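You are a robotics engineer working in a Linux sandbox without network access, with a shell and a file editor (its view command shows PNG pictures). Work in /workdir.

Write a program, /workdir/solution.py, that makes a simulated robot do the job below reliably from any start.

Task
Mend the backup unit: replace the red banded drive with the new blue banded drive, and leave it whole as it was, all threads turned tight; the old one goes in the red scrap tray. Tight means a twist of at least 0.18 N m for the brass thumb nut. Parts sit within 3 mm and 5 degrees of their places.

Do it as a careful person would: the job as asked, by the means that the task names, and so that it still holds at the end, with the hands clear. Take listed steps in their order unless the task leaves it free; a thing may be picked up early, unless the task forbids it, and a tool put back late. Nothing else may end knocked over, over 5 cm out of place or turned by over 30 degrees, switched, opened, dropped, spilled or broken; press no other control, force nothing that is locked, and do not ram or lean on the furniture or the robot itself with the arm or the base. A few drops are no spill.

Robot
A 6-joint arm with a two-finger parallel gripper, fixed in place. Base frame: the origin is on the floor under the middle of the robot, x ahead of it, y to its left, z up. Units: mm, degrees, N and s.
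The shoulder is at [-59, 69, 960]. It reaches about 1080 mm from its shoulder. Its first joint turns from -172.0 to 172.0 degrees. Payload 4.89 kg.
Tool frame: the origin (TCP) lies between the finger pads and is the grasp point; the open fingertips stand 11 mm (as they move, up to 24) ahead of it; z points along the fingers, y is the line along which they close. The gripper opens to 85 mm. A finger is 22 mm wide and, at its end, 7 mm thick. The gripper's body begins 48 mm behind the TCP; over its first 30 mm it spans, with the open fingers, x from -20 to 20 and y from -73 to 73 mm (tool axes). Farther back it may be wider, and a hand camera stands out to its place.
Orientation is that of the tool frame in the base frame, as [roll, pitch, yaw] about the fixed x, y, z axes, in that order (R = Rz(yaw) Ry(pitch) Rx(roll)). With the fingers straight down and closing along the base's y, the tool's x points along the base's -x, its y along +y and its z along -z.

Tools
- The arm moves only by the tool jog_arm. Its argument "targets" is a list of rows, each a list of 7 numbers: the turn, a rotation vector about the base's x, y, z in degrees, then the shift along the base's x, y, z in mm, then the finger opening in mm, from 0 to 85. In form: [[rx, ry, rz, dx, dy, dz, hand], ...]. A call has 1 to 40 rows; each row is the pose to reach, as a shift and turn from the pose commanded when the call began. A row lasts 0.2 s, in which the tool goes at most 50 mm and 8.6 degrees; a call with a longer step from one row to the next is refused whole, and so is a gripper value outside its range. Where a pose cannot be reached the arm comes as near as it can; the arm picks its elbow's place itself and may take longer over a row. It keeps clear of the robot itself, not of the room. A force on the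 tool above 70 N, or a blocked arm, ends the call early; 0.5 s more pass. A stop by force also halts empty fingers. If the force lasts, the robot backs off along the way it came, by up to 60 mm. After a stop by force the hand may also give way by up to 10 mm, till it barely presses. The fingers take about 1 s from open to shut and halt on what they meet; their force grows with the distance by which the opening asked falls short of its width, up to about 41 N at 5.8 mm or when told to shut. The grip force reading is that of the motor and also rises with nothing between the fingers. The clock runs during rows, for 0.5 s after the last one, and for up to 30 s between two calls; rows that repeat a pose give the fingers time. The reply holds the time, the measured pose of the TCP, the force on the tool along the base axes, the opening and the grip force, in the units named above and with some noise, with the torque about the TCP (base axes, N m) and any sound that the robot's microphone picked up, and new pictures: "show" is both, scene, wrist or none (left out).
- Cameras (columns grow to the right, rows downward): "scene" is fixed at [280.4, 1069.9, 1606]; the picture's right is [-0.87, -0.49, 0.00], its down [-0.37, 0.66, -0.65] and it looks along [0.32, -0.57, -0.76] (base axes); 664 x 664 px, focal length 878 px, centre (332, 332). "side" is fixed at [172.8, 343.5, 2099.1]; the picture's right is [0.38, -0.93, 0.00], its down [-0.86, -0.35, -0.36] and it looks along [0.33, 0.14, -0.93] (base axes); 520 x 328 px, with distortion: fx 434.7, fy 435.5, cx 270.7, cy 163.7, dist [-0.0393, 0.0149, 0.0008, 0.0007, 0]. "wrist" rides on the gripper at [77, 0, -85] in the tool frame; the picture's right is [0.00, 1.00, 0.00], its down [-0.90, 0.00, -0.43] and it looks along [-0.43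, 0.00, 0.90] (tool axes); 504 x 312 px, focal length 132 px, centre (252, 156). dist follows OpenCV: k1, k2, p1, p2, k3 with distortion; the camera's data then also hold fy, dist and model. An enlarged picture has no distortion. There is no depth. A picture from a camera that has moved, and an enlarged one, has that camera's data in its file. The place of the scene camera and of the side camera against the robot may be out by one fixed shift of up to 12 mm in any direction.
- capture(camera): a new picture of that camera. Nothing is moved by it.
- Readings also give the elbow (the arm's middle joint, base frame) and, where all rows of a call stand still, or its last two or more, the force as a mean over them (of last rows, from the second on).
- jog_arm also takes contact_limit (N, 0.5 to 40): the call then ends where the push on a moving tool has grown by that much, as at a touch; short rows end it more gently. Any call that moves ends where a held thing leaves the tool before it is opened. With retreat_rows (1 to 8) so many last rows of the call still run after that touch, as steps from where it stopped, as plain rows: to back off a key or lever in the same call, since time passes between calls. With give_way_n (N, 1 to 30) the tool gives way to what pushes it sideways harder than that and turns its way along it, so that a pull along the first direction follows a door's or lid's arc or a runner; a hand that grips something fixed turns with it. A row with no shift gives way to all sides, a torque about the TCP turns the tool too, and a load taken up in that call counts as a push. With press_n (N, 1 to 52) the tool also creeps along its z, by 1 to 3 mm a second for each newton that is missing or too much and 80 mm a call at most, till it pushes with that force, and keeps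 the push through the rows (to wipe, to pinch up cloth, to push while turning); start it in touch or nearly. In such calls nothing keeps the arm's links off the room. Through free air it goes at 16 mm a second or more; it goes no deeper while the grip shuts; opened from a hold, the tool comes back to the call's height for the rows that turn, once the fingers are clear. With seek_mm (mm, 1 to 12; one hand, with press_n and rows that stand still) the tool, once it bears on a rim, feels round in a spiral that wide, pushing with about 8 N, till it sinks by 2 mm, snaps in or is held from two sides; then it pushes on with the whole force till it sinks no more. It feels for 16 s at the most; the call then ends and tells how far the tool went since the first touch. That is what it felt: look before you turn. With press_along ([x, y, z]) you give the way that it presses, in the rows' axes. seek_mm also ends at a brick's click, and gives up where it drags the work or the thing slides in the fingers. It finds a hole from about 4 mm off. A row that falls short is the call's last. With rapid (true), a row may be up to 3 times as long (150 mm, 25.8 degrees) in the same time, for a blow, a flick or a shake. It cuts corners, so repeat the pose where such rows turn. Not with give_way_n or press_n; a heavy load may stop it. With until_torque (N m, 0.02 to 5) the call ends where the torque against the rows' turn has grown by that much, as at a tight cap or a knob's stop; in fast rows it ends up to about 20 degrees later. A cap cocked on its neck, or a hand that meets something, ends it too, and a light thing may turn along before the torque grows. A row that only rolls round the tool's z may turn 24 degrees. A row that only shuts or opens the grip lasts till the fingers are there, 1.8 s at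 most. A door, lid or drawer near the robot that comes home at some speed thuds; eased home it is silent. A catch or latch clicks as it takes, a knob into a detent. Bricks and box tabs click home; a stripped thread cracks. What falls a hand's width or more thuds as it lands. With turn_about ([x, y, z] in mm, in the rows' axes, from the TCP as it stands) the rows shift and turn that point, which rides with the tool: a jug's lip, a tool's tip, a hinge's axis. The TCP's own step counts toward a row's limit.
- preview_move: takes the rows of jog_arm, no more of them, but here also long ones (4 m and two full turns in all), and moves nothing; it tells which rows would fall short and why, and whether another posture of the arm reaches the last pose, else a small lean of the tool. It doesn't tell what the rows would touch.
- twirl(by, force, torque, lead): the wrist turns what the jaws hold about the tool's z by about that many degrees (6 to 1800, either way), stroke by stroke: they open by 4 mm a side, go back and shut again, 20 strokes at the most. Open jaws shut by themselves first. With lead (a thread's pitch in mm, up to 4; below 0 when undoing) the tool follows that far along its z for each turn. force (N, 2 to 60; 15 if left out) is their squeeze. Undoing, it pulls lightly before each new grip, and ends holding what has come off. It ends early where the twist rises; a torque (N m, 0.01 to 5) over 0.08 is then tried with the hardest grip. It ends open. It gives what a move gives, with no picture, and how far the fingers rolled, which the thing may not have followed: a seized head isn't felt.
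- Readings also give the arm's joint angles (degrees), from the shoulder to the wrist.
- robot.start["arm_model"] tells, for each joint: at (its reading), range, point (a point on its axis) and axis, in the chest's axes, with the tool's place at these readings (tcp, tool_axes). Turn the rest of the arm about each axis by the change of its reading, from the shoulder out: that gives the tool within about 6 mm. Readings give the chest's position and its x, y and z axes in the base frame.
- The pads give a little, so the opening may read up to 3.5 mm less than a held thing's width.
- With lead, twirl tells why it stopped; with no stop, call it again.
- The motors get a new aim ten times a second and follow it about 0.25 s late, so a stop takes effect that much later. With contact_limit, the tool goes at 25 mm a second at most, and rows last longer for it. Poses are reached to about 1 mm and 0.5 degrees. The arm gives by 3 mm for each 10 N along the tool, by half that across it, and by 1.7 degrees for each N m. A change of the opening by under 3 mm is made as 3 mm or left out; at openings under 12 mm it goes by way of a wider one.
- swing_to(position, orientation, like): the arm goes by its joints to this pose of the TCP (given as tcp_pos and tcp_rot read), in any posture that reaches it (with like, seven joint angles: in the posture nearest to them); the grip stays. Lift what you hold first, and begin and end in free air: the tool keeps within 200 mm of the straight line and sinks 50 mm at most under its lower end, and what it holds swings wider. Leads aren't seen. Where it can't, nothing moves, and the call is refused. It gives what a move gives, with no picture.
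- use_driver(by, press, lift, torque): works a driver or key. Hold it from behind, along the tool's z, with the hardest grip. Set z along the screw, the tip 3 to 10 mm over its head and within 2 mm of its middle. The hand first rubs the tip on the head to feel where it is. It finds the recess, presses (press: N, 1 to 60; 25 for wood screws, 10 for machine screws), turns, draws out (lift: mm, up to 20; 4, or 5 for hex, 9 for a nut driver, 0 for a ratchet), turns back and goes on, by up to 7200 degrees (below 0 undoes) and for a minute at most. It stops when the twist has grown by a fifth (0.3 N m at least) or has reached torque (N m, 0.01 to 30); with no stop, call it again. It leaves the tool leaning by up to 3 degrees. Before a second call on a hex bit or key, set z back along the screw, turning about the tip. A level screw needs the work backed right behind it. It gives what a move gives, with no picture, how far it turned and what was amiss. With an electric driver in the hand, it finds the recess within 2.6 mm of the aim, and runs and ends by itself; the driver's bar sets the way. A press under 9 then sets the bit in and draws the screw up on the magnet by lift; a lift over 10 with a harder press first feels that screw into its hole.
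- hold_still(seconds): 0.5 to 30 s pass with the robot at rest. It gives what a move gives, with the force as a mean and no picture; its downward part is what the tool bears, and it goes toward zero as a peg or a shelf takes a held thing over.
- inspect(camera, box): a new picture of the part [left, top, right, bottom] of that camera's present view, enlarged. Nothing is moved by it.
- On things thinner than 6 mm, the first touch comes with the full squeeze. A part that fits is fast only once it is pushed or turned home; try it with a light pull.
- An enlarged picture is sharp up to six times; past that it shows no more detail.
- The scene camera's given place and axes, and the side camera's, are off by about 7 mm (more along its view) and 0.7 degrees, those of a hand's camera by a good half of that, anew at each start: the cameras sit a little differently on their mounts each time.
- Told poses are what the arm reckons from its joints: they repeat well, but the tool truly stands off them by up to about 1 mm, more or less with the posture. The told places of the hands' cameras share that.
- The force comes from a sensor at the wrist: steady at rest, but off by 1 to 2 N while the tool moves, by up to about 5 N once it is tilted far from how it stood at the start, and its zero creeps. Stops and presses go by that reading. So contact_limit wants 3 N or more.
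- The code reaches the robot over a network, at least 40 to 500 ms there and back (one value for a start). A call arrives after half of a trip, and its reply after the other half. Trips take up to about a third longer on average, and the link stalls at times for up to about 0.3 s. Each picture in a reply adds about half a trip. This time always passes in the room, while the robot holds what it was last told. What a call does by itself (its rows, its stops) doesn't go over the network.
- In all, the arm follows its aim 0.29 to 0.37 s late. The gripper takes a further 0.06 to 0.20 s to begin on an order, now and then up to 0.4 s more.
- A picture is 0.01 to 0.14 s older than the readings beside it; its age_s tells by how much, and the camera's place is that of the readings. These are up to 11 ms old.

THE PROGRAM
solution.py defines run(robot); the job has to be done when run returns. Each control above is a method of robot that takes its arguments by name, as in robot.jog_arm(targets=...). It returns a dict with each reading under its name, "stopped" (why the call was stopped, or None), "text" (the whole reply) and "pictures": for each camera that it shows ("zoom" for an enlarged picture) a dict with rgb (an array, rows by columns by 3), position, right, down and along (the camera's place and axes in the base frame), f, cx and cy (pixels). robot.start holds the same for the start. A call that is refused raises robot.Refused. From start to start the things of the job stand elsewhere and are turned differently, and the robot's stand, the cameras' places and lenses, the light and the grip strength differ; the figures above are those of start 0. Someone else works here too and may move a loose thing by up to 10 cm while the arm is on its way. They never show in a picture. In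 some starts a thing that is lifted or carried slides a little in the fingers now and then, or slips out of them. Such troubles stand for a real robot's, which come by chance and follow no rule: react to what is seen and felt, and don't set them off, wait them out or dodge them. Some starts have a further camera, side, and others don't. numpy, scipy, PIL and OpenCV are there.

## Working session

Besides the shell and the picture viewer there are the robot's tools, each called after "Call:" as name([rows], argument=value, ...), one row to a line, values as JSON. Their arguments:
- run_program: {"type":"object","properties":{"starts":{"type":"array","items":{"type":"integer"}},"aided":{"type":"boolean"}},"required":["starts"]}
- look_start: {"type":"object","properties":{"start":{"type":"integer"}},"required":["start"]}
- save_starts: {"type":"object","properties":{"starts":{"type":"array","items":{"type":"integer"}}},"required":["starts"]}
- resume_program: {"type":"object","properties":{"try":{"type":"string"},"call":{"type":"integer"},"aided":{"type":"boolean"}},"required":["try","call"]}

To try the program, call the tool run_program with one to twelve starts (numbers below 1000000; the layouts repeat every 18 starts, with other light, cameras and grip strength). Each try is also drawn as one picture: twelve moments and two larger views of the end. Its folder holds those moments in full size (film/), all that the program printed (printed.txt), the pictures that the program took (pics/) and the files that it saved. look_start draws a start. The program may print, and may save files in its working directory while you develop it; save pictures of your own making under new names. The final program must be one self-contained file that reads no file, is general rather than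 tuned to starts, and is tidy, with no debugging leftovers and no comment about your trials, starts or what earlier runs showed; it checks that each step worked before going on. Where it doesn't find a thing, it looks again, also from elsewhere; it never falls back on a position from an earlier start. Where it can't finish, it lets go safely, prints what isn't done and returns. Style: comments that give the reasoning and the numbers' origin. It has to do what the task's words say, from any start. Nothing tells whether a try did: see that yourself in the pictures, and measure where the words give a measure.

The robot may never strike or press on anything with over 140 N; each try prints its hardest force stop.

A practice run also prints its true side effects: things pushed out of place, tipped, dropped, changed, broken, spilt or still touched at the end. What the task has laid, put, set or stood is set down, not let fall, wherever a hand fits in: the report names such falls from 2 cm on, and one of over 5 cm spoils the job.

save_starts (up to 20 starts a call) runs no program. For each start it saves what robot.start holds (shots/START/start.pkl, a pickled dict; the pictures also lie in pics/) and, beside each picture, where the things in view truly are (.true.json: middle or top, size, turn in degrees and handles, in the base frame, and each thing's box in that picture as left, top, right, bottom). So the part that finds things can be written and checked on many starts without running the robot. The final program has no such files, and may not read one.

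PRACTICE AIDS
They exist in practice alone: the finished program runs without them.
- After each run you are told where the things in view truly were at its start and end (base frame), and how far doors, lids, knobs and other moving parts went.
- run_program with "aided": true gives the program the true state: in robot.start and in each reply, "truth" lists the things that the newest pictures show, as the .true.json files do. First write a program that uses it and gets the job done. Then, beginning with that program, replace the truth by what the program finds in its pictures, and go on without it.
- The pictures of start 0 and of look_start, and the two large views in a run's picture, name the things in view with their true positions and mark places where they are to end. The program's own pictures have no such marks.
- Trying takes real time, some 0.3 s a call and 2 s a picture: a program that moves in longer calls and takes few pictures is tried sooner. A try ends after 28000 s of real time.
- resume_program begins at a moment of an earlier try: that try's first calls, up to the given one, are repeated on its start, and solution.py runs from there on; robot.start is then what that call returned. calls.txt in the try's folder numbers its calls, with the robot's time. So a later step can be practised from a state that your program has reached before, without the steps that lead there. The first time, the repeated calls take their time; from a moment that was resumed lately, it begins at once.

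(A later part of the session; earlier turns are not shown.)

```bash
cd /workdir; cat src/40_parts* src/50_arm*
```

```text
# ---------------------------------------------------------------- the parts
# A part's frame has its origin in the middle of its top face and z up. The fingers close
# along its y unless it has fallen over.

def bore_shape(eye):
    return [circle((0, 0, 0), 3.35, None, 32)]


def nut_top_shape(eye):
    return bore_shape(eye) + [circle((0, 0, 0), 12.05, None, 64)]


def nut_shape(eye):
    """A knurled head of 26 by 14 mm on a collar of 15.6 by 6 mm."""
    rise = normed(eye - Nut.middle)[2]
    groups = []
    if rise > 0.3:
        groups += nut_top_shape(eye)
    if rise < -0.3:
        groups += [circle((0, 0, -20), 3.35, None, 32), circle((0, 0, -20), 7.8, None, 40)]
    if rise < -0.8:
        groups += [circle((0, 0, -14), 12.6, None, 64)]
    elif rise < 0.7:
        groups += cylinder_outline(eye, 12.8, -14, 0)
    if abs(rise) < 0.3:
        groups += cylinder_outline(eye, 7.8, -20, -14)
    return groups


def lid_shape(eye):
    return ([circle((x, 0, 0), 4.0, None, 32) for x in (-STUD, STUD)]
            + box_outline(eye, *Lid.solids[1], darkness)
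            + box_outline(eye, *Lid.solids[0], None, spacing=8, trim=10))


def bar_shape(eye):
    faces = [z for z, seen in ((0, eye[2] > 20), (-10, eye[2] < -30)) if seen]
    return ([circle((x, 0, z), 3.8, None, 32) for x in (-STUD, STUD) for z in faces]
            + box_outline(eye, *Bar.solids[0], yellowness, spacing=3))


def faces_eye(eye):
    """True if a drive's broad face is seen at more than 17 degrees."""
    return abs(normed(eye - (0, 0, -60))[0]) > 0.3


def drive_shape(colour, eye):
    """The coloured band, the body, and the white label on the face that is seen."""
    above = np.maximum(eye, (-np.inf, -np.inf, -14))   # the body hides the band's underside
    groups = (box_outline(above, (-5, -35, -15), (5, 35, 0), colour, spacing=1.5)
              + box_outline(eye, *Drive.solids[0], None, spacing=3))
    if faces_eye(eye):
        face = np.copysign(5, eye[0])
        groups += box_outline(eye, (face, -30.2, -93.4), (face, 30.2, -19.3), brightness, spacing=3)
    return groups


def tray_shape(eye):
    return box_outline(eye, (-72, -58, -26), (72, 58, 0), redness, spacing=4, trim=6)


def fingertips(width):
    """How far the fingertips stand ahead of the TCP: they swing on 57 mm links, from 24 mm
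    when shut to 11 mm when open."""
    return np.sqrt(57 ** 2 - max(width / 2 - 6.5, 0) ** 2) - 33


def finger_drop(R, up=UP):
    """How far the lowest corner of the fingers hangs under the point where the pads bear,
    which is 8 mm behind the tips; the fingers are 22 mm wide."""
    return 8 * abs(up @ R[:, 2]) + 11 * abs(up @ R[:, 0])


def poke(point, R):
    """The pose in which the shut fingertips just touch a point from above."""
    return Pose(point + finger_drop(R) * UP - (fingertips(0) - 8) * R[:, 2], R)


class Grip:
    """A way to hold a part: the part's pose in the tool frame, and the width held."""

    def __init__(self, held, width):
        self.held, self.width = held, width
        self.opening = min(width + 18, 85)
        self.pads = vec(0, 0, fingertips(width) - 8)

    def tool(self, pose):
        """The tool's pose that goes with a pose of the part."""
        return pose * self.held.inv()

    def hover(self, pose, height):
        """Where the open fingers start down round the part: straight over it, or square to
        their closing line where that slopes."""
        tool = self.tool(pose)
        return tool.shifted(height * normed(UP - tool.R[2, 1] * tool.R[:, 1]))


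class Part:
    """A loose part. Each kind has:

    solids         the boxes that it is made of
    widths         its width along each axis that the fingers may close on, the best first
    middle         where the pads are to bear
    free_at, pull  how far it is lifted out of its place, and with how much force at most
    shape, agree   its outline, and the share of that which must be seen to trust a fit
    colour, mask   the colour patch by which it is sought
    mark, ...      that patch's middle and length, and the part's axis that it runs along
    upended        its pose about what is seen of that patch, if this can stand on end
    turns          the turns about that patch in which it may be lying
    size           how far it may reach from that patch
    footprint      half the room that it takes on the mat
    postures       (turn, cost) of the ways to set it down, in the unit's axes
    """

    pose = None   # None while it is in the fingers or lost
    last = None   # its pose when it was last seen or held
    pull, gap, twin_cost, upended = 10, 1.5, 15, None
    postures = [((0, 0, 0), 0)]

    def play(self, eye):
        """How far it may be seen to have moved between the pads, where it can only slide and swivel."""
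        return 3, 0.5, 5, 0.5, 5, 0.5

    def lettering(self, view, disc):
        return []

    def corners(self, pose):
        return pose(np.concatenate([corners(*solid) for solid in self.solids]))

    def bulk(self, pose):
        """Points all through the part, under 12 mm apart."""
        return pose(np.concatenate([grid(*(np.linspace(a, b, (b - a) // 24 * 2 + 3) for a, b in zip(*solid)))
                                    for solid in self.solids]))

    def floor(self, pose):
        """A point and the normal of the plane that the fingers must stay `gap` mm over."""
        return self.corners(pose).min(0), UP

    def twins(self, pose):
        """The poses in which the part looks the same."""
        return [pose, pose * level((0, 0, 0), 180)]

    def lies_level(self, pose):
        return np.abs(self.twins(pose)[0].R[2]).max() > np.cos(np.radians(1))

    def goals(self, pose, cost=0):
        """(pose, cost) of the ways to fill a place; best the same way round as before."""
        return [(twin, cost + self.twin_cost * (k > 0)) for k, twin in enumerate(self.twins(pose))]

    def standing(self, place, R):
        """The pose with these axes in which the part stands centred on a place."""
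        points = self.corners(Pose(R=R))
        low, high = points.min(0), points.max(0)
        return Pose(place - np.append((low + high)[:2] / 2, low[2]), R)

    def rests(self, place, unit):
        """The goals for setting the part down on a place."""
        return [goal for rotvec, cost in self.postures
                for goal in self.goals(self.standing(place, unit.R @ turn(rotvec)), cost)]

    def grasp(self, pose, axis, lean):
        """The tool's pose for closing on the part along one of its axes."""
        across, width = pose.R[:, axis], self.widths[axis]
        R = hand(heading(across) + 90, lean)
        R = turn(swing(R[:, 1], across)) @ R
        pads, (floor, up) = pose(self.middle), self.floor(pose)
        drop = finger_drop(R, up) + (width / 2 + 7) * abs(across @ up)
        pads += max(self.gap + drop - (pads - floor) @ up, 0) * up
        return Pose(pads - (fingertips(width) - 8) * R[:, 2], R)

    def grips(self, pose):
        """(grip, cost) of the ways to take the part when it lies so."""
        up = self.floor(pose)[1]
        tools = [(self.grasp(twin, axis, lean), width, rank) for twin in self.twins(pose)
                 for rank, (axis, width) in enumerate(self.widths.items()) if abs(twin.R[2, axis]) < 0.7
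                 for lean in range(-45, 46, 5)]
        return [(Grip(tool.inv() * pose, width), 12 * rank) for tool, width, rank in tools
                if tool.R[:, 2] @ up < -0.64]   # within 50 degrees of square to the floor

    def let_down(self, grip, pose):
        """The tool's way from where the part first bears to where it is let go."""
        return [grip.tool(pose)]


class Nut(Part):
    name, threaded = "thumb nut", False
    solids = [((-13, -13, -14), (13, 13, 0)), ((-8, -8, -20), (8, 8, -14))]
    widths, middle, gap, free_at, twin_cost = {1: 26, 2: 20}, vec(0, 0, -9), 3, 16, 0
    shape, agree, colour = staticmethod(nut_shape), 0.65, staticmethod(yellowness)
    mark, mark_length, mark_axis, size, footprint = vec(0, 0, -7), 29, None, 35, (13, 13)
    # At 47 degrees it rests on the rims of head and collar.
    turns = [(180, 0, 0)] + [tilt * bearing(way) for tilt in (20, 47, 90) for way in range(0, 360, 20)]
    # Turning it over takes two quarter turns, with a rest on its side between them.
    postures = [((0, 0, 0), 0), ((-90, 0, 0), 20), ((0, -90, 0), 22), ((0, 90, 0), 26), ((90, 0, 0), 26)]

    @staticmethod
    def mask(rgb):
        return (yellowness(rgb) > 0.22) & (redness(rgb) < 0.35)

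    def play(self, eye):
        return 0.3, 0.5, 5, 0.5, 3, 0.1   # one view hardly tells a shift from a drop

    def twins(self, pose):
        # The first of them has its x level.
        level_x = pose * level((0, 0, 0), heading(pose.R[2]) + 90) if 1 < pose.tilt < 179 else pose
        return [level_x * level((0, 0, 0), yaw) for yaw in range(0, 360, 30)]


class Lid(Part):
    name = "lid"
    solids = [((-80, -48, -48), (80, 48, 0)), ((-23, -7, 0), (23, 7, 20))]
    widths, middle, free_at = {1: 14, 0: 46}, vec(0, 0, 9), 66
    shape, agree, colour = staticmethod(lid_shape), 0.45, staticmethod(darkness)
    mark, mark_length, mark_axis, size, footprint = vec(0, 0, 12), 48, 0, 100, (80, 48)
    turns = grid((-90, *range(-40, 41, 10), 90), range(-30, 31, 10), range(-12, 13, 4))

    @staticmethod
    def mask(rgb):
        """The handle: narrow, and much darker than what is round it."""
        grey = rgb.max(-1)
        return grey < 0.55 * cv2.morphologyEx(grey, cv2.MORPH_CLOSE, np.ones((35, 35)))

    def floor(self, pose):
        return pose.p, pose.R[:, 2]


class Bar(Part):
    name = "clamp bar"
    solids = [((-72, -9, -10), (72, 9, 0))]
    widths, middle, free_at = {1: 18, 2: 10}, vec(0, 0, -5), 31
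    shape, agree, colour = staticmethod(bar_shape), 0.55, staticmethod(yellowness)
    mask = staticmethod(Nut.mask)
    mark, mark_length, mark_axis, size, footprint = vec(0, 0, -5), 144, 0, 85, (72, 9)
    turns = grid((-30, 0, 30, 90), range(-9, 10, 3), range(-4, 5, 2))
    # From its side it is turned half way, and drops flat when it is let go.
    postures = [((0, 0, 0), 0), ((45, 0, 0), 20), ((-45, 0, 0), 20)]

    def twins(self, pose):
        return super().twins(pose) + super().twins(pose * Pose((0, 0, -10), turn([180, 0, 0])))


class Tray(Part):
    """It is never handled; the origin is level with its rim."""

    solids = [((-72, -58, -26), (72, 58, -22)),
              *(((x, -58, -26), (x + 3, 58, 0)) for x in (-72, 69)),
              *(((-72, y, -26), (72, y + 3, 0)) for y in (-58, 55))]
    colour = staticmethod(redness)


class Drive(Part):
    solids = [((-5, -35, -100), (5, 35, 0))]
    widths, middle, pull, agree = {1: 70, 0: 10}, vec(0, 0, -20), 22, 0.4
    mark, mark_length, mark_axis, size, footprint = vec(0, 0, -6), 70, 1, 100, (50, 50)
    upended = Pose(-18 * UP, turn([90, 0, 0])) * Pose(-mark)   # mostly the band's upper half is seen
    turns = [turn_vector(turn(yaw * UP) @ turn([0, tip, 0]))
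             for yaw in (-4, 0, 4) for tip in range(-180, 180, 6)]

    def __init__(self, name, colour, free_at):
        self.name, self.colour, self.free_at = name, colour, free_at
        self.shape = functools.partial(drive_shape, colour)

    def mask(self, rgb):
        return self.colour(rgb) > 0.33

    def lettering(self, view, disc):
        """Patches for the band where it lies on its own colour: there it shows only by its
        white letters, which are narrower than the disc and take up 30 of its 70 mm."""
        colour = self.colour(view.rgb)
        filled = cv2.morphologyEx(colour, cv2.MORPH_CLOSE, disc)
        letters = cv2.morphologyEx(np.uint8((filled > 0.33) & (colour < 0.65 * filled)), cv2.MORPH_CLOSE, disc)
        return [(area, middle, middle + (ends - middle) * 70 / 30) for area, middle, ends in view.patches(letters, 80)]

    def play(self, eye):
        return super().play(eye) if faces_eye(eye) else (1, 0.5, 5, 0.5, 0, 0.5)   # edge on, no swivel shows

    def slanted(self, place, ways):
        """Goals for laying the drive flat on a place, with its foot towards one of the ways.
        The hand cannot lie that low, so the foot may have to be set down at a slant."""
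        goals = []
        for way, slope in grid(ways, (0, 15, 30, 45, 60)):
            pose = Pose(R=turn(way * UP) @ turn([0, slope - 90, 0]))
            pose = pose.shifted(place + 50 * bearing(way) - pose([-5, 0, -100]))
            goals += [(twin, (slope / 15) ** 2) for twin in self.twins(pose)]
        return goals

    def rests(self, place, unit):
        """Flat, best with the foot away from the robot: the hand that is to raise it again leans
        towards its head. From its long edge it is turned half way, and drops flat when let go."""
        goals = []
        for way in unit.yaw + vec(0, 90, 180, 270):
            flat = turn(way * UP) @ turn([0, -90, 0])
            rolled = [(self.standing(place, flat @ turn(roll * UP)), 20) for roll in (45, 135, 225, 315)]
            goals += [(goal, cost + 30 * (bearing(way) @ place < 0))
                      for goal, cost in self.slanted(place, [way]) + rolled]
        return goals

    def let_down(self, grip, pose):
        """From a slant the head is lowered round the foot, while the drive swivels between
        the pads, until the fingers are 3 mm over the floor."""
        tool = grip.tool(pose)
        foot = min(pose([[-5, 0, -100], [5, 0, -100]]), key=lambda edge: edge[2])
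        pads = tool(grip.pads) - foot
        length, lowest = np.linalg.norm(pads), finger_drop(tool.R) + 3
        if pose.tilt < 20 or pads[2] < lowest + 2:
            return [tool]
        slopes = np.linspace(np.arcsin(pads[2] / length), np.arcsin(lowest / length), 18)
        return [tool.shifted(length * (np.sin(s) * UP + np.cos(s) * bearing(heading(pads))) - pads)
                for s in slopes]


# ---------------------------------------------------------------- the arm

def line(start, goal, step, twist=None):
    """Poses from start to goal, at most `step` mm and 8 degrees apart. `twist` picks the
    way round for the turn about the tool's own axis."""
    tip = swing(start.R[:, 2], goal.R[:, 2])
    roll = heading(((turn(tip) @ start.R).T @ goal.R)[:, 0])
    if twist is not None:
        roll = twist + wrap(roll - twist)
    count = int(max(np.linalg.norm(goal.p - start.p) / step, np.hypot(np.linalg.norm(tip), roll) / 8)) + 1
    return [Pose(start.p + k * (goal.p - start.p), turn(k * tip) @ start.R @ turn(k * roll * UP))
            for k in np.arange(1, count + 1) / count]


class Arm:
    """Moves the tool, and keeps the newest readings. `load` is the part in the fingers and
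    `hold` the grip on it."""

    def __init__(self, robot):
        self.robot, self.load, self.hold, self.opening, self.heard = robot, None, None, 85.0, ""
        self.note(robot.start)
        model = robot.start["arm_model"]
        points, axes, tcp = vec(*model["point"]), vec(*model["axis"]), vec(*model["tcp"])
        self.base = points[0] + robot.start["chest position"]
        self.offset = (tcp - points[0]) @ axes[1]      # of the wrist, beside the arm's plane
        self.link = (points[5] - tcp) @ axes[5]        # between the wrist's joints
        self.wrist = (tcp - points[5]) @ axes[6]       # from the wrist to the TCP
        bones = np.cross(points[[3, 4]] - points[[1, 3]], axes[1])
        # In its last few mm the straight elbow makes the arm slow and inexact.
        self.span = np.linalg.norm(bones, axis=1).sum() - 7

    @property
    def load_pose(self):
        return self.pose * self.hold.held

    def note(self, reply):
        rotation = Rotation.from_euler("xyz", reply["tcp_rot"], degrees=True)
        self.pose = Pose(reply["tcp_pos"], rotation.as_matrix())
        self.force = vec(*reply.get("mean force", reply["ft_force"]))
        self.torque = vec(*reply["ft_torque"])
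        self.width = reply["grip_width"]
        self.heard += str(reply.get("heard") or "")
        # The pads give by up to 3.5 mm.
        if self.load and self.width < self.hold.width - 4:
            part, self.load = self.load, None
            part.last = self.load_pose
            raise Mishap(f"the {part.name} slipped out of the fingers")
        return reply

    def rest(self):
        """Lets the arm come to rest, so that the readings hold for the next picture."""
        self.note(self.robot.hold_still(seconds=0.5))

    def wrist_joints(self, pose):
        """The middles of the wrist's three joints, from the tool back to the forearm."""
        last = pose([0, 0, -self.wrist])
        aside = np.degrees(np.arcsin(min(self.offset / np.hypot(*(last - self.base)[:2]), 1)))
        across = bearing(heading(last - self.base) - aside + 90)
        middle = last - self.link * normed(np.cross(pose.R[:, 2], across))
        return np.array([last, middle, middle - self.offset * across])

    def posture(self, pose):
        """How far upper arm and forearm must stretch for a pose, and the last joint's angle."""
        last, middle, first = self.wrist_joints(pose)
        return np.linalg.norm(first - self.base), -heading(pose.R.T @ (middle - last))

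    def reaches(self, pose):
        stretch, roll = self.posture(pose)
        return stretch <= self.span and abs(roll) <= 168

    def within_reach(self, pose):
        """The pose, drawn towards the robot as far as needed."""
        inward = bearing(heading(self.base - pose.p))
        while self.posture(pose)[0] > self.span and (self.base - pose.p) @ inward > 300:
            pose = pose.shifted(2 * inward)
        return pose

    def follow(self, path, origin=None, **options):
        """Runs through the poses, a row each; False if a stop ended it. The rows count from
        `origin`, where the arm was last sent, or else from where it is."""
        origin = origin or self.pose
        for first in range(0, len(path), 40):
            rows, spin = [], np.zeros(3)
            for pose in path[first:first + 40]:
                before, spin = spin, turn_vector(pose.R @ origin.R.T)
                if spin @ before < -90 ** 2:  # go on past half a turn
                    spin *= 1 - 360 / np.linalg.norm(spin)
                rows.append([float(v) for v in (*spin, *(pose.p - origin.p), self.opening)])
            if self.note(self.robot.jog_arm(targets=rows, **options))["stopped"]:
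                return False
            origin = pose
        return True

    def way(self, start, goal, step):
        """A line of poses that keeps the last joint within its range."""
        return line(start, goal, step, self.posture(goal)[1] - self.posture(start)[1])

    def go(self, *goals):
        """A move through free air; slower with a part in the fingers."""
        path = [self.within_reach(pose) for start, goal in zip((self.pose, *goals), goals)
                for pose in self.way(start, goal, 26 if self.load else 42)]
        if not self.follow(path + path[-1:]) or np.linalg.norm(self.pose.p - path[-1].p) > 8:
            raise Mishap("the arm did not get where it was sent")

    def settle(self, goal):
        """Each move ends up to 1 mm off, so the goal is sought up to three times."""
        for _ in range(3):
            self.go(goal)
            miss = self.pose.inv() * goal
            if np.hypot(*(self.pose.p - goal.p)[:2]) < 0.45 and np.abs(turn_vector(miss.R)).max() < 0.35:
                return

    def feel(self, goal, limit, step=5.0):
        """Moves until the force has changed by `limit`; True if the goal was reached."""
        return self.follow(line(self.pose, self.within_reach(goal), step), contact_limit=limit)

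    def grip(self, opening):
        self.opening, self.load = opening, None
        self.follow([self.pose])

    def rise_to(self, height):
        if self.pose.p[2] < height - 2:
            self.go(self.pose.shifted((height - self.pose.p[2]) * UP))

    def travel(self, goal, height):
        """To the goal by way of a safe height of the TCP."""
        self.rise_to(height)
        self.go(goal.shifted(max(height - goal.p[2], 0) * UP))
        if goal.p[2] < height - 1:
            self.go(goal)


@functools.cache
def hand_points(opening):
    """Points all over fingers, links, body and camera, in the tool frame."""
    tip, half = fingertips(opening), opening / 2
    outline = vec((11, half, tip - 38), (11, half, tip), (11, half + 7, tip), (11, half + 14, tip - 38),
                  (18, min(half + 45, 73), -42), (20, 73, -78), (38, 38, -100), (45, 45, -200))
    edge = np.concatenate([np.linspace(a, b, 6, endpoint=False) for a, b in zip(outline, outline[1:])])
    return np.concatenate([edge * (x, y, 1) for x in (-1, 0, 1) for y in (-1, 1)]
                          + [grid((-20, 0, 20), (-30, -15, 0, 15, 30), (-48,)),
                             grid((-64, -42, 42, 64, 81, 98), (-20, 0, 20), (-75, -115))])


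def distances(points, things):
    """Each point's distance from the nearest of the things (pose, box); negative inside."""
    local = np.array([(points - pose.p) @ pose.R for pose, _ in things])
    bounds = np.array([box for _, box in things], float)[:, :, None]
    beyond = np.maximum(bounds[:, 0] - local, local - bounds[:, 1])
    return (np.linalg.norm(np.maximum(beyond, 0), axis=2) + np.minimum(beyond.max(2), 0)).min(0)
```

```bash
cd /workdir; cat src/60_eyes* ; cat src/75_wrench*
```

```text
# ---------------------------------------------------------------- seeing

def spot_unit(view, heights):
    """The unit's frame from one picture, or None: two brass patches that are the right size
    when put 124 mm apart on a level, with the black handle between them. The drawings in
    the leaflet are smaller than life and so seem to lie lower: the highest find is taken."""
    found = []
    for pair in itertools.combinations(view.patches(Nut.mask(view.rgb)), 2):
        rays = np.array([view.ray(middle) for _, middle, _ in pair])
        if rays[:, 2].max() > -0.3:
            continue
        rays /= -rays[:, 2:]
        nuts = view.pose.p + rays * 2 * STUD / np.linalg.norm(rays[0] - rays[1])
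        frame = level(nuts.mean(0) - Nut.mark, heading(nuts[1] - nuts[0]))
        if not heights[0] < frame.p[2] < heights[1]:
            continue
        sizes = [np.sqrt(area) / view.scale(nut) for (area, _, _), nut in zip(pair, nuts)]
        handle, plate = (view.colours(view.project(frame(points))) for points in (
            grid((-12, 0, 12), (0,), (-6,)), grid((-60, -30, 0, 30, 60), (-34, 34), (LID_TOP,))))
        # The plate is an even grey, but for glare and what the handle hides.
        bright = np.median(plate)
        even = np.mean(np.abs(np.log((plate + 1) / (bright + 1))).max(1) < 0.3)
        if even > 0.65 and handle.mean(1).max() < 0.65 * bright and max(abs(size - 25) for size in sizes) < 8:
            found.append(frame)
    return max(found, key=lambda frame: frame.p[2], default=None)


def spot_nut(view, guess, half):
    """Where the bore of an upright nut lies, within `half` mm of a guess, and how well the
    picture shows it. Only the nut's two rings are sought, as glare can bleach its colour."""
    pose, share = search_shape([view], nut_top_shape, [guess], around(half, 1.0), (3, 3, 6, 0, 0, 0), 0.8)
    return fit_shape([view], bore_shape, pose, (1, 1, 0, 0, 0, 0), (0.6, 0.4))[0].p, share


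def crossing(views, pixels):
    """The point nearest to the rays through a pixel of each view, and by how much they miss."""
    rays = [view.ray(pixel) for view, pixel in zip(views, pixels)]
    across = [np.eye(3) - np.outer(ray, ray) for ray in rays]
    point = np.linalg.lstsq(sum(across), sum(m @ view.pose.p for m, view in zip(across, views)),
                            rcond=None)[0]
    return point, sum(np.linalg.norm(m @ (point - view.pose.p)) for m, view in zip(across, views))


def sightings(views, patches, part):
    """Rough poses for a part from two views: coloured patches that are seen in both and
    have the length of the part's own, or are foreshortened."""
    found = []
    for pair in itertools.product(*patches):
        middle, miss = crossing(views, [patch[1] for patch in pair])
        lengths = [np.linalg.norm(patch[2][1] - patch[2][0]) / view.scale(middle)
                   for view, patch in zip(views, pair)]
        if miss > 10 or max(lengths) > 1.33 * part.mark_length:
            continue
        if min(lengths) < 0.67 * part.mark_length:
            found += [part.upended.shifted(middle)] if part.upended else []
            continue
        axes = [np.eye(3)]
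        if part.mark_axis is not None:
            first, second = pair[0][2], pair[1][2]
            if (first[1] - first[0]) @ (second[1] - second[0]) < 0:
                second = second[::-1]
            along = np.subtract(*(crossing(views, pixels)[0] for pixels in zip(first, second)))
            axes = [turn((heading(along) - 90 * part.mark_axis) * UP)]
            if abs(along[2]) > 14:  # even this may be the error of the crossing
                axes.append(turn(swing(axes[0][:, part.mark_axis], along)) @ axes[0])
        found += [Pose(middle - R @ part.mark, R) for R in axes]
    return found


def floors(unit):
    """Mat and board, as (pose, box)."""
    return [(unit, ((-600, -600, MAT - 300), (600, 600, MAT))), (unit, ((-300, -180, MAT - 50), (300, 70, BOARD)))]


def identify(views, part, guess, unit):
    """The part's full pose near a rough one, and the share of its outline that is seen."""
    turned = (guess * Pose().turned(rotvec, part.mark) for rotvec in part.turns)
    guesses = [guess] + [pose for pose in turned if distances(part.corners(pose), floors(unit)).min() > -18]
    shifts = grid(*[np.arange(-6, 6.1, 2)] * 3)
    pose, share = search_shape(views, part.shape, guesses, shifts, (4, 4, 4, 8, 8, 8), 1.6, 60)
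    # Most often it rests on one of its faces, which fixes two of its turns.
    pose = part.twins(pose)[0]
    nearest = max(np.concatenate([pose.R.T, -pose.R.T]), key=lambda axis: axis[2])
    flat = pose.turned(swing(nearest, UP), pose(part.mark))
    flat, flat_share = fit_shape(views, part.shape, flat, (3, 3, 3, 0, 0, 3))
    # Seen from above, a tilt of a few degrees is guesswork. There is none if the part then
    # lies within 4.5 mm of a floor with its middle, and nowhere deeper in one.
    underside = part.bulk(flat)
    underside = underside[underside[:, 2] < underside[:, 2].min() + 1]
    gaps = distances(np.vstack([underside.mean(0), underside]), floors(unit))
    if nearest[2] > np.cos(np.radians(12)) and gaps[0] < 4.5 and gaps.min() > -4.5:
        return flat.shifted(-gaps[0] * UP), max(share, flat_share)
    return (flat, flat_share) if flat_share > share - 0.04 else (pose, share)


def bare_mat(view, unit):
    """A plan of the bench round the unit, and where on it the mat is bare: the largest
    bright area near the unit that no edge crosses."""
    plan = Plan(view, unit.shifted(MAT * UP), 480, 4.0)
    log = cv2.GaussianBlur(np.log(plan.rgb + 20), (0, 0), 1.0)
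    slope = np.linalg.norm([*np.gradient(log, axis=(0, 1))], axis=0).max(-1)
    bare = plan.seen & (slope < 0.022) & (plan.rgb.min(-1) > 110)
    labels = cv2.connectedComponents(np.uint8(bare), connectivity=4)[1]
    near = np.hypot(*(np.indices(bare.shape) - plan.n)) * plan.step < 260
    return plan, np.uint8(bare & (labels == np.argmax(np.bincount(labels[near & bare], minlength=1))))


class Eyes:
    """The hand camera. Its pose is taken from the tool's, so that what it measures is right
    in the very readings that the arm is steered by."""

    def __init__(self, arm):
        self.arm, self.lens = arm, arm.robot.start["pictures"]["wrist"]
        self.mount = self.told = arm.pose.inv() * told_camera(self.lens)
        self.gains = white_balance(self.lens["rgb"])

    def wide(self):
        self.arm.rest()
        picture = self.arm.robot.capture(camera="wrist")["pictures"]["wrist"]
        self.gains = white_balance(picture["rgb"])
        return View(picture, self.arm.pose * self.mount, self.gains)

    def look(self, points, margin):
        """An enlarged picture that shows the points with `margin` mm round them."""
        self.arm.rest()
        lens = View(self.lens, self.arm.pose * self.mount, 1.0)
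        points = np.atleast_2d(points)
        pixels, margin = lens.project(points), margin * lens.scale(points.mean(0))
        low, high = pixels.min(0) - margin, pixels.max(0) + margin
        # Sharp up to six times. Whole steps keep the picture's proportions.
        steps = np.clip(np.ceil(((high - low) / lens.size).max() * 24), 4, 24)
        size = lens.size * steps / 24
        low = np.clip(np.round((low + high - size) / 2), 0, lens.size - size)
        reply = self.arm.robot.inspect(camera="wrist", box=[int(v) for v in (*low, *(low + size))])
        return View(reply["pictures"]["zoom"], lens.pose, self.gains)

    def calibrate(self, seen, unit):
        """Corrects the mount so that all sightings (tool pose, stud, view, pixel, weight) of
        the two nuts agree; returns the unit's frame and the largest miss in mm."""
        def misses(x):
            mount, frame = self.told.nudged(x[:6]), level(unit.p + x[6:9], unit.yaw + x[9])
            found = []
            for tool, stud, view, pixel, weight in seen:
                view.pose, nut = tool * mount, frame([stud, 0, 0])
                found += list(weight * (view.project(nut) - pixel) / view.scale(nut))
            # A sighting is good to 0.15 mm; the mount as told, to 4 mm and 0.4 degrees.
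            return np.concatenate([found, 0.15 * x[:3] / 4, 0.15 * x[3:6] / 0.4])

        fit = least_squares(misses, np.zeros(10), loss="soft_l1", f_scale=0.3)
        self.mount = self.told.nudged(fit.x[:6])
        return level(unit.p + fit.x[6:9], unit.yaw + fit.x[9]), np.abs(fit.fun[:-6]).max()

    def confirm(self, part, pose, spread, shifts, hidden=0):
        """The part's pose if it is seen near the given one, else None. A share of its outline
        may be `hidden`."""
        view = self.look(part.corners(pose), 10)
        guesses = [pose.turned(yaw * UP) for yaw in ((0, -2, 2) if spread[5] else (0,))]
        pose, share = search_shape([view], part.shape, guesses, shifts, spread)
        return pose if share >= part.agree - hidden else None

    def in_hand(self):
        """Measures how the load sits between the fingers. Where it is not made out, the
        last measure stands."""
        arm, part = self.arm, self.arm.load
        points = part.corners(arm.load_pose)
        view = self.look(np.concatenate([points, points - 12 * UP]), 4)
        # The fit is made in a frame at the pads, with y along the closing line and z up.
        across = arm.pose.R[:, 1]
        along = normed(np.cross(across, UP))
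        frame = Pose(arm.pose(arm.hold.pads), np.array([along, across, np.cross(along, across)]).T)
        view.pose, pose = frame.inv() * view.pose, frame.inv() * arm.load_pose
        play = part.play(pose.inv()(view.pose.p))
        swivels = sorted(range(-16, 17, 2), key=abs) if play[4] else [0]
        guesses = [pose.turned((0, swivel, 0), np.zeros(3)) for swivel in swivels]
        shifts = grid(np.arange(-7.5, 7.6, 1.5), (0,), np.arange(-12, 4, 1.5))
        pose, share = search_shape([view], part.shape, guesses, shifts, play)
        if share >= part.agree - 0.1:  # the fingers hide some of it
            arm.hold = Grip(arm.pose.inv() * frame * pose, arm.hold.width)


class Wrench:
    """The fingers round a nut, turning it by strokes about its stud. Where the arm cannot
    reach with the fingers straight down, the hand leans towards the robot and the strokes
    are shorter. `side` is the camera's heading, and `height` that of the nut's top as the
    fingers take it, over its place when tight."""

    def __init__(self, arm, nut, top):
        self.arm, self.nut, self.top = arm, nut, top
        inward = heading(arm.base - top)
        for self.lean in (0, -20, -25, -30):
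            sides = [side for side in inward + np.arange(-180, 181, 4) if arm.reaches(self.tool(side, 12))]
            run = max(np.split(sides, np.flatnonzero(np.diff(sides) > 5) + 1), key=len)
            if len(run) > 25 and arm.reaches(self.tool(run.mean(), 45)):
                break
        else:
            raise Unfinished("a thumb nut is out of reach")
        self.low, self.middle, self.high = run[0] + 2, run.mean(), run[-1] - 2
        self.side, self.height, self.halted = self.middle, 1.0, False
        self.lead = PITCH * (self.high - self.low) / 360   # of a whole stroke
        self.hover = self.tool(self.middle, 32)

    def tool(self, side, height):
        return self.nut.grasp(level(self.top + height * UP, side + 180), 1, self.lean)

    def enter(self, height):
        """From the hover down round the nut."""
        self.side, self.height, self.halted = self.middle, height, False
        if not self.arm.feel(self.tool(self.side, height), 8):
            raise Mishap("the fingers met something beside the thumb nut")
        self.arm.settle(self.tool(self.side, height))

    def leave(self):
        self.stroke(self.middle, self.height, shut=False)
        self.arm.go(self.hover)

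    def stroke(self, side, height, shut, pace=23, **options):
        """Shuts or opens the fingers, then turns the hand. So that errors do not add up over the
        strokes, the rows count from the planned pose, or from where a stop has left the hand."""
        arm = self.arm
        arm.opening = 0 if shut else NUT_OPENING
        # A row may roll the upright tool by 24 degrees, but turn a leaning one only by 8.6.
        count = int(abs(side - self.side) / (8.4 if self.lean else pace)) + 2
        path = [self.tool(*step) for step in np.linspace((self.side, self.height), (side, height), count)]
        path = [arm.pose] * self.halted + path
        self.halted = not arm.follow(path, origin=path[0], **options)
        self.side = self.middle + wrap(heading(arm.pose.R[:, 0]) - self.middle) if self.halted else side
        self.height = height
        if shut and abs(arm.width - self.nut.widths[1]) > 3:
            raise Mishap("the fingers did not close on the thumb nut")

    def undo(self):
        """Turns the nut until it is free, and returns the grip on it."""
        arm = self.arm
        for count in range(1, int(12 / self.lead)):
            self.stroke(self.low, min(self.height, THREAD + 1), shut=False)
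            grip = Grip(self.tool(self.low, self.height).inv() * Pose(self.top + THREAD * UP), self.nut.widths[1])
            self.stroke(self.high, self.height + self.lead, shut=True)
            if self.height > THREAD - 1 and count % round(1 / self.lead) == 0 and self.comes_up():
                self.stroke(self.middle if self.lean else self.high, self.height, shut=True)
                return grip
        raise Unfinished("a thumb nut does not come off")

    def comes_up(self):
        """Tries the nut with a light pull. Each step of 2.7 mm pulls with about 9 N at one that
        still holds, and the unit lifts at 17 N. The last turn of the thread has 2 mm of play."""
        height = self.height
        for pull in (2.7, 5.4):
            before = self.arm.pose.p[2]
            self.stroke(self.high, height + pull, shut=True)
            if self.arm.pose.p[2] < before + 1.5:
                self.stroke(self.high, height, shut=True)
                return False
        return True

    def run_down(self):
        """Turns the nut down until it bears. Slow rows keep the overshoot of the stop small. The
        torque reading drifts over a leaning stroke, so only a stop early in a stroke counts."""
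        height = self.height
        for _ in range(int(11 / self.lead)):
            self.stroke(self.high, height, shut=False)
            # The hand sinks 1 mm more than the thread, which presses the nut on with 3 N.
            self.stroke(self.low, height - self.lead - 1, shut=True, pace=11,
                        until_torque=0.18 if self.lean else 0.1)
            if self.high - self.side < 60:
                return
            height = max(height - PITCH * (self.high - self.side) / 360, 2)

    def twist(self):
        """The torque reading about the stud's axis."""
        arm = self.arm
        return arm.torque[2] + np.cross(arm.pose.p - self.top, arm.force)[2] / 1000

    def tighten(self):
        """Turns the nut on by steps of 4 degrees, each of which adds about 0.05 N m. The reading
        wavers by 0.03 N m, so two steps are averaged and twice the torque asked is aimed at;
        not far above that the pads ride over the knurl."""
        self.stroke(self.middle + 45, self.height, shut=False)
        rest, last, best = self.twist(), 0.0, 0.0
        for _ in range(24):
            self.stroke(self.side - 4, self.height, shut=True)
            before, last = last, self.twist() - rest
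            best = max(best, (before + last) / 2)
            if best >= 2 * TIGHT:
                break
        # What the reading still shows when the fingers are open was drift.
        self.stroke(self.side, self.height, shut=False)
        if best - max(self.twist() - rest, 0) < 1.5 * TIGHT:
            raise Mishap("the thumb nut does not get tight")
```

```bash
cd /workdir; cat src/70_bench*
```

```text
# ---------------------------------------------------------------- handling parts

def eased(goals):
    """The goals, and dearer ones a little short of them, for where the hand would not fit."""
    return goals + [(goal.shifted(short * UP), cost + 8 + 2 * short) for goal, cost in goals for short in (5, 12)]


class Bench:
    """Finds, takes, carries and sets down parts."""

    def __init__(self, robot):
        self.robot, self.arm = robot, Arm(robot)
        self.eyes = Eyes(self.arm)
        self.nuts, self.lid, self.bar = [Nut(), Nut()], Lid(), Bar()
        self.old, self.new = Drive("red banded drive", redness, 76), Drive("blue banded drive", blueness, 36)
        self.fitted, self.tray = [Drive("fitted drive", blueness, 0) for _ in SLOTS], Tray()
        self.parts = [self.lid, self.bar, *self.nuts, self.old, self.new, *self.fitted, self.tray]
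        self.unit = self.slot = self.stand = self.mat = None
        self.spots, self.viewpoints = {}, itertools.cycle((20, 70, 160, 115))
        self.tried = []   # the tool poses in which the present step has reached for a part

    def z(self, height):
        """The height in the base frame of one in the unit's."""
        return self.unit.p[2] + height

    def travel(self, goal):
        """Moves the empty hand, with its lowest point 15 mm over the unit."""
        tools = self.arm.pose, *line(self.arm.pose, goal, 1000)
        self.arm.travel(goal, self.z(15) - min((hand_points(0) @ tool.R[2]).min() for tool in tools))

    def look_down(self, point, height, side=90):
        """Puts the camera over a point, with the TCP at a height in the unit's frame. The hand
        stays over the board and the mat in front of it, where nothing tall stands."""
        place = self.unit.inv()(point) - 65 * bearing(side)
        place = np.clip(place, (-300, BACK + 60, height), (300, 300, height))
        self.travel(self.arm.within_reach(self.unit * Pose(place, hand(side))))

    # Finding a part that was moved or has fallen.

    def locate(self, part):
        part.pose = part.pose or self.search(part)
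        return part.pose

    def search(self, part):
        """Looks for a part round its last place, then all over the bench. Each place is
        seen from three sides, since the unit may hide the part and glare may bleach it."""
        last = part.last or self.unit

        def distance(point):
            return np.linalg.norm((point - last.p)[:2])

        first = self.unit(np.clip(self.unit.inv()(last.p), (-280, -20, 0), (280, 300, 0)))
        places = sorted(self.unit(grid(range(-280, 281, 140), (-20, 180), (0,))), key=distance)
        seen, done = [], []

        def is_new(guess):
            x, y, z = self.unit.inv()(guess(part.mark))
            on_bench = abs(x) < 380 and BACK + 20 < y < 340 and MAT - 12 < z < 70
            axis = part.mark_axis or 0
            examined = any(np.linalg.norm(guess(part.mark) - other(part.mark)) < 8
                           and abs(guess.R[:, axis] @ other.R[:, axis]) > np.cos(np.radians(12)) for other in done)
            return on_bench and not examined and not self.is_other(part, guess)

        for place, offset in itertools.product([first] + places, ((-80, 50, 0), (80, 50, 0), (0, -70, 0))):
            self.look_down(place + self.unit.R @ offset, 110)
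            view = self.eyes.look(place + (MAT + 40) * UP, 170)
            latest = view, self.marks(view, part)
            guesses = [guess for earlier in seen[-4:] for guess in sightings(*zip(earlier, latest), part)]
            seen.append(latest)
            guesses.sort(key=lambda guess: round(distance(guess(part.mark)) / 20))
            for guess in itertools.islice(filter(is_new, [last] * (len(seen) == 4) + guesses), 2):
                done.append(guess)
                pose = self.examine(part, guess)
                if pose:
                    return max(part.twins(pose), key=lambda twin: np.trace(last.R.T @ twin.R))
        raise Unfinished(f"the {part.name} is not to be found")

    def marks(self, view, part):
        """The patches of a view that may be the part's: as they are, and with the other things of
        its colour blanked out with 4 mm to spare, down to 26 mm, under which a drive is grey."""
        mask = np.uint8(part.mask(view.rgb))
        whole = view.patches(mask, 40)
        for other in self.parts:
            if other.pose and other.colour is part.colour:
                points = np.maximum(other.corners(Pose()), (-np.inf, -np.inf, -26))
                outline = view.project(other.pose(corners(points.min(0) - 4, points.max(0) + 4)))
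                cv2.fillConvexPoly(mask, cv2.convexHull(np.int32(outline)), 0)
        # The part may touch the yellow line on the mat, which a disc of 8 mm does not fit into.
        size = round(8 * view.f / (view.pose.p[2] - self.z(MAT)))
        disc = cv2.getStructuringElement(cv2.MORPH_ELLIPSE, (size, size))
        stout = cv2.morphologyEx(cv2.morphologyEx(mask, cv2.MORPH_CLOSE, disc), cv2.MORPH_OPEN, disc)
        return whole + view.patches(mask, 40) + view.patches(stout, 40) + part.lettering(view, disc)

    def examine(self, part, guess):
        """The part's pose from two close looks at what may be the part, or None. The looks are
        from other sides each time, so that a mistake is not made twice."""
        views, aside = [], 48 * bearing(self.unit.yaw + next(self.viewpoints))
        for place in (guess.p + aside, guess.p - aside):
            self.look_down(place, max(guess.p[2] - self.z(0) + 70, 40))
            views.append(self.eyes.look(guess(part.mark), part.size))
        pose, share = identify(views, part, guess, self.unit)
        # It must rest on something, and not be a thing that is known already. With all its
        # turns to choose from, a shape finds chance edges for up to 0.55 of its outline.
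        bulk = part.bulk(pose)
        rests = distances(bulk, self.obstacles(part)).min() < 9 and bulk[:, 2].min() > self.z(MAT - 5)
        return pose if share > 0.62 and rests and not self.is_other(part, pose) else None

    def is_other(self, part, pose):
        """True if what seems to be the part lies within a known part of its kind."""
        return any(distances(pose([part.mark]), [(other.pose, box) for box in other.solids])[0] < 3
                   for other in self.parts if other.pose and type(other) is type(part))

    # Choosing a grip.

    def obstacles(self, part):
        """What the hand must keep off while it handles a part, as (pose, box); the mat first."""
        boxes = [((-600, -600, MAT), (600, BACK, 120)), ((-80, -48, MAT), (80, 48, BASE_TOP))]
        boxes += [((x - 4, -4, BASE_TOP), (x + 4, 4, STUD_TIP)) for x in (-STUD, STUD)]
        # Low brackets hold the unit's corners.
        boxes += [((x - 15, y - 15, MAT), (x + 15, y + 15, BOARD + 8)) for x, y in corners((-73, -41), (73, 41))]
        things = floors(self.unit) + [(self.unit, box) for box in boxes]
        things += [(other.pose, box) for other in self.parts if other.pose and other is not part
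                   for box in other.solids]
        if self.stand:
            things.append((self.stand, ((-11, -41, -100), (11, 41, -70))))
        return things

    def cost(self, part, grip, tool, things):
        """What speaks against holding a part with the tool so: leaning (more so with the camera
        underneath), turning the wrist, lack of room or reach, and having tried much the same before.
        Infinite where the hand does not fit, or where the arm could not lift the part free."""
        arm, lean = self.arm, 180 - tool.tilt
        lifted = tool.shifted(part.free_at * UP)
        if lean > 55 or not (arm.reaches(tool) and arm.reaches(lifted)):
            return np.inf
        points = np.concatenate([hand_points(grip.width), hand_points(grip.opening)])
        room, low = distances(tool(points), things), points[:, 2] > grip.pads[2] - 8
        # The wrist's joints are about 60 mm in radius.
        tips, rest = room[low].min(), min(room[~low].min(), distances(arm.wrist_joints(tool), things).min() - 60)
        if tips < -1.5 or rest < 2:
            return np.inf
        alike = sum(np.linalg.norm(tool.p - other.p) < 25 and np.linalg.norm(turn_vector(tool.R @ other.R.T)) < 22
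                    for other in self.tried)
        (stretch, roll), present = arm.posture(lifted), arm.posture(arm.pose)[1]
        return (lean / 8 + max(lean - 45, 0) + 3 * max(-tool.R[2, 0], 0) + abs(roll - present) / 150 + 6 * alike
                + max(4 - tips, 0) + max(10 - rest, 0) + max(stretch + 8 - arm.span, 0))

    def choose(self, part, pose, grips, goals):
        """The cheapest (grip, goal) from lists of (grip, cost) and (goal, cost), or None.
        Turning the part from its present pose costs a little too."""
        things, best, least = self.obstacles(part), None, np.inf
        goals = [(goal, cost + np.linalg.norm(turn_vector(goal.R @ pose.R.T)) / 60) for goal, cost in goals]
        for (grip, first), (goal, second) in itertools.product(sorted(grips, key=lambda grip: grip[1]), goals):
            if first + second < least:
                total = first + second + self.cost(part, grip, part.let_down(grip, goal)[-1], things)
                if total < least:
                    best, least = (grip, goal), total
        return best

    # Taking and carrying.

    def fetch(self, part, goals):
        """Takes a part so that it can be brought to one of the goals. One that has fallen may
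        first have to be set down another way up."""
        for _ in range(4):
            if self.take(part, goals):
                return
            self.park()
        raise Mishap(f"the {part.name} cannot be turned the right way up")

    def take(self, part, goals):
        """Grips a part, wherever it now is, and lifts it; True if the grip suits a goal."""
        arm = self.arm
        pose = self.locate(part)
        part.pose, part.last = None, pose   # if anything goes wrong it has to be sought anew
        things = self.obstacles(part)
        grips = [(grip, cost + self.cost(part, grip, grip.tool(pose), things)) for grip, cost in part.grips(pose)]
        # A grip across the 10 mm of bar or drive serves only to lay them flat.
        direct = self.choose(part, pose, [(grip, cost) for grip, cost in grips if grip.width > 10], goals)
        plan = direct or self.choose(part, pose, grips, eased(self.rests(part)))
        if not plan:
            self.drag(part, pose)
            raise Mishap(f"the open hand could not get at the {part.name}")
        grip = plan[0]
        self.tried.append(grip.tool(pose))
        pose = self.approach(part, pose, grip)
        tool = grip.tool(pose)
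        arm.go(grip.hover(pose, 22))
        if not arm.feel(tool, 8):
            raise Mishap(f"the fingers met something beside the {part.name}")
        # The pads square the part and bring it to their middle; along them it stays as seen.
        offset = (arm.pose.inv() * tool).p * (1, 0, 1)
        arm.grip(0)
        if abs(arm.width - grip.width) > 3:
            raise Mishap(f"the fingers did not close on the {part.name}")
        self.lift(part, Grip(grip.held.shifted(offset), grip.width))
        return bool(direct)

    def drag(self, part, pose):
        """Draws a part to where it can be gripped, with the shut fingertips pressed on its top:
        under 10 N the rubber holds it much better than the floor does."""
        arm, things, bulk = self.arm, self.obstacles(part), part.bulk(pose)
        grips, shut = part.grips(pose)[::4], Grip(Pose(), 0)
        # No point of it may be drawn into something, or deeper than it seems to be already.
        least = np.minimum(distances(bulk + 3 * UP, things), 0) - 1.5

        def hardship(shift):
            if any(np.any(distances(bulk + 3 * UP + k * shift, things) < least) for k in (0.25, 0.5, 0.75, 1)):
                return np.inf
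            costs = [cost + self.cost(part, grip, grip.tool(pose.shifted(shift)), things) for grip, cost in grips]
            # Where no grip is in sight it is drawn into the open, and may settle another way there.
            room = min(distances(bulk + shift, things[1:]).min(), 50)
            return np.linalg.norm(shift) / 20 + min([*costs, 200 - room])

        def awkwardness(tool):
            return sum(self.cost(part, shut, tool.shifted(k * shift), things) for k in (0, 0.5, 1))

        shift = min((length * bearing(way) for length, way in grid((20, 40, 70, 110), range(0, 360, 30))), key=hardship)
        top = max(bulk, key=lambda point: point[2] - np.linalg.norm((point - bulk.mean(0))[:2]) / 2)
        tool = min((poke(top, hand(*turns)) for turns in grid(range(0, 360, 30), range(-45, 46, 15))), key=awkwardness)
        if hardship(shift) + awkwardness(tool) == np.inf:
            return
        arm.opening = 0
        self.tried.append(tool)
        self.travel(tool.shifted(20 * UP))
        if not arm.feel(tool.shifted(-10 * UP), 4, step=2.5):
            start = arm.pose
            arm.follow([start] * 4 + line(start, start.shifted(shift), 5), press_n=10, press_along=[0, 0, -1])
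            part.last = pose.shifted(arm.pose.p - start.p)
        arm.go(arm.pose.shifted(25 * UP))

    def approach(self, part, pose, grip):
        """Brings the open hand over a part and returns the part's pose. It is looked at twice
        on the way down, since it may have been moved."""
        arm, tool = self.arm, grip.hover(pose, 40)
        arm.opening = grip.opening
        # Down to 105 mm over the mat, the fingertips pass above the tallest parked part.
        self.travel(arm.within_reach(tool.shifted(max(self.z(MAT + 105) - tool.p[2], 0) * UP)))
        tip = 0 if part.lies_level(pose) else 3
        for height in (25, None):
            pose = self.eyes.confirm(part, pose, (3, 3, 1, tip, tip, 3), around(4, 1.0), hidden=0.15)
            if not pose:
                raise Mishap(f"the {part.name} is not where it was")
            if height and not arm.feel(grip.hover(pose, height), 8):
                raise Mishap(f"the hand met something over the {part.name}")
        return pose

    def lift(self, part, grip):
        """Draws the gripped part straight up until it is free."""
        arm, start = self.arm, self.arm.pose
        arm.load, arm.hold = part, grip
        part.pose, part.last = None, arm.load_pose
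        if not any(arm.feel(start.shifted(part.free_at * UP), part.pull) for _ in range(2)):
            arm.feel(start, 6)
            self.release(None)
            raise Mishap(f"the {part.name} does not come free")
        self.eyes.in_hand()

    def route(self, goal):
        """Level poses 16 mm apart, from the tool's to over the goal. The load leaves and meets
        the board from the front, and is turned and taken across in the lane: what slips out
        there knocks nothing over and is easily picked up."""
        arm = self.arm
        stops = [arm.pose, goal.shifted((arm.pose.p[2] - goal.p[2]) * UP)]
        if np.linalg.norm(stops[0].p - stops[1].p) > 130:
            backs = [self.unit.inv()(arm.load.corners(tool * arm.hold.held))[:, 1].min() for tool in stops]
            stops[1:1] = [tool.shifted((LANE - back) * self.unit.R[:, 1]) for tool, back in zip(stops, backs)]
        return [arm.pose, *(tool for start, end in zip(stops, stops[1:]) if np.any(start.p != end.p)
                            for tool in arm.way(start, end, 16))]

    def carry(self, goal):
        """Takes the load over a pose of the tool, no higher than it must be, so that a part that
        slips out does not fall far: 15 mm over all that is within 13 mm of hand or load."""
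        arm, part, frame = self.arm, self.arm.load, self.unit.inv()
        boxes = np.array([(frame * pose)(corners(*box)) for pose, box in self.obstacles(part)])
        low, high = boxes.min(1)[:, None], boxes.max(1)[:, None]
        body = np.concatenate([hand_points(arm.hold.width), part.bulk(arm.hold.held)])
        joint = 60 * vec((0, 0, -1), (1, 0, -0.5), (-1, 0, -0.5), (0, 1, -0.5), (0, -1, -0.5))

        def height(tool):
            points = frame(np.concatenate([tool(body), *(arm.wrist_joints(tool)[:, None] + joint)]))
            near = np.all((points > low - 13) & (points < high + 13) | (False, False, True), axis=2)
            return tool.p[2] + (high - points)[near, 2].max() + 15

        path = self.route(goal)
        # Twice, as a raised pose may have to be drawn in towards the robot.
        for _ in range(2):
            # The arm cuts corners, so it rises a step early and sinks a step late.
            heights = maximum_filter1d([height(tool) for tool in path], 3)
            path = [arm.within_reach(tool.shifted((z - tool.p[2]) * UP)) for tool, z in zip(path, heights)]
        arm.go(*path)

    def bring(self, goals, lowest):
        """Carries the load over the best of the goals, which is returned, and lowers it gently
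        until its origin is at the height `lowest` or 12 mm over the goal, or until it bears."""
        arm, part = self.arm, self.arm.load
        plan = self.choose(part, arm.load_pose, [(arm.hold, 0)], goals)
        if not plan:
            raise Mishap(f"the {part.name} cannot be brought to its place as it is held")
        target = plan[1]
        self.carry(arm.hold.tool(target))
        arm.feel(arm.hold.tool(target).shifted(max(lowest - target.p[2], 12) * UP), 6)
        return target

    # Setting down.

    def touch_down(self, target):
        """Lowers the load straight down until it bears; returns how far over the target it
        then is. The force reading drifts in motion, so an early stop is tried again."""
        arm = self.arm

        def over():
            return arm.load_pose.p[2] - target.p[2]

        for _ in range(4):
            before = over()
            arm.feel(arm.pose.shifted(-(before + 5) * UP), 4, step=2.5)
            if over() < 2.5:
                break
            if before - over() < 1.5:
                self.eyes.in_hand()   # it may have slid down between the pads
                break
        return over()

    def release(self, pose):
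        """Lets go of the load, which stands in this pose if that is known, and draws the hand up."""
        arm, part = self.arm, self.arm.load
        part.pose, part.last = pose, arm.load_pose
        arm.grip(arm.hold.width + 8)   # any wider, the fingers would rub on the tray's walls
        arm.go(arm.hold.hover(part.last, 45))

    def set_down(self, goals):
        """Sets the load down on a floor."""
        arm, part = self.arm, self.arm.load
        target = self.bring(eased(goals), 0)
        if self.touch_down(target) > 4:
            raise Mishap(f"something lies where the {part.name} is to go")
        way = part.let_down(arm.hold, arm.load_pose)
        if len(way) > 1:
            arm.follow(way, contact_limit=20)
        stays = part.lies_level(target) and target in dict(goals)
        self.release(target.shifted((arm.load_pose.p - target.p) * (1, 1, 0)) if stays else None)

    def claim_spot(self, part, wish):
        """Gives the part a spot on the bare mat near a wish, with 12 mm of room all round, or
        with 36 mm for the hand where that can be had."""
        plan, bare = self.mat
        rows, columns = np.indices(bare.shape)
        points = plan.frame(np.dstack([columns - plan.n, rows - plan.n, 0 * rows]) * plan.step)
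        half = np.ceil(vec(*part.footprint) / plan.step).astype(int)
        room = cv2.distanceTransform(np.pad(bare, 1), cv2.DIST_L2, 5)[1:-1, 1:-1] * plan.step
        room = cv2.erode(room, np.ones(2 * half[::-1] + 1, np.uint8))
        # The upright hand reaches about 70 mm past the arm's span; 30 of them are kept in store.
        usable = (room > 12) & (np.linalg.norm((points - self.arm.base)[..., :2], axis=2) < self.arm.span + 40)
        score = 1000 * usable + np.minimum(room, 36) - np.linalg.norm(points - wish, axis=2) / 2
        row, column = np.unravel_index(np.argmax(score), bare.shape)
        cv2.rectangle(bare, (column, row) - half, (column, row) + half, 0, -1)
        self.spots[part] = points[row, column]

    def rests(self, part):
        """The goals for setting a part down on its spot on the mat."""
        return part.rests(self.spots[part], self.unit)

    def park(self):
        """Sets the load down on its spot; as it hangs, if the hand can turn it no other way."""
        arm, part = self.arm, self.arm.load
        hanging = [(part.standing(self.spots[part], turn(yaw * UP) @ arm.load_pose.R), 80) for yaw in range(0, 360, 90)]
        try:
            self.set_down(self.rests(part) + hanging)
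        except Mishap:
            if arm.load:   # the spot is at fault: the next attempt takes another
                self.claim_spot(part, self.spots[part])
            raise

    def seat(self, goals, mouth):
        """Puts the load over the studs or into its slot, which it meets with its origin at
        the height `mouth` in the unit's frame. Returns the goal that it has reached."""
        arm, part, mouth = self.arm, self.arm.load, self.z(mouth)
        target = self.bring(goals, mouth + 12)
        if arm.load_pose.p[2] > mouth + 18:
            raise Mishap(f"something is in the way of the {part.name}")
        for _ in range(3):
            self.eyes.in_hand()
            arm.settle(arm.hold.tool(target).shifted((mouth + 2.5 - target.p[2]) * UP))
            for _ in range(3):
                if self.touch_down(target) < 2.5:
                    return target
                if not self.work_in():
                    break
            arm.feel(arm.pose.shifted((mouth + 8 - arm.load_pose.p[2]) * UP), 12)
        raise Mishap(f"the {part.name} does not go into its place")

    def work_in(self):
        """The load stands on a stud's tip or on the slot's rim. Pressed on with about 7 N, it
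        is slid round in widening circles and rocked a little, until it drops; True then."""
        arm = self.arm
        start = sent = arm.pose
        for k in range(30):
            tool = start.shifted((0.6 + 0.06 * k) * bearing(55 * k) - 2.2 * UP)
            tool = tool.turned(0.8 * np.sin(2.3 * k) * UP, arm.load_pose.p)
            arm.follow([tool], origin=sent)
            sent, dropped = tool, arm.pose.p[2] < start.p[2] - 1.4
            if dropped:
                break
        arm.follow([arm.pose], origin=sent)   # takes the strain off
        return dropped
```

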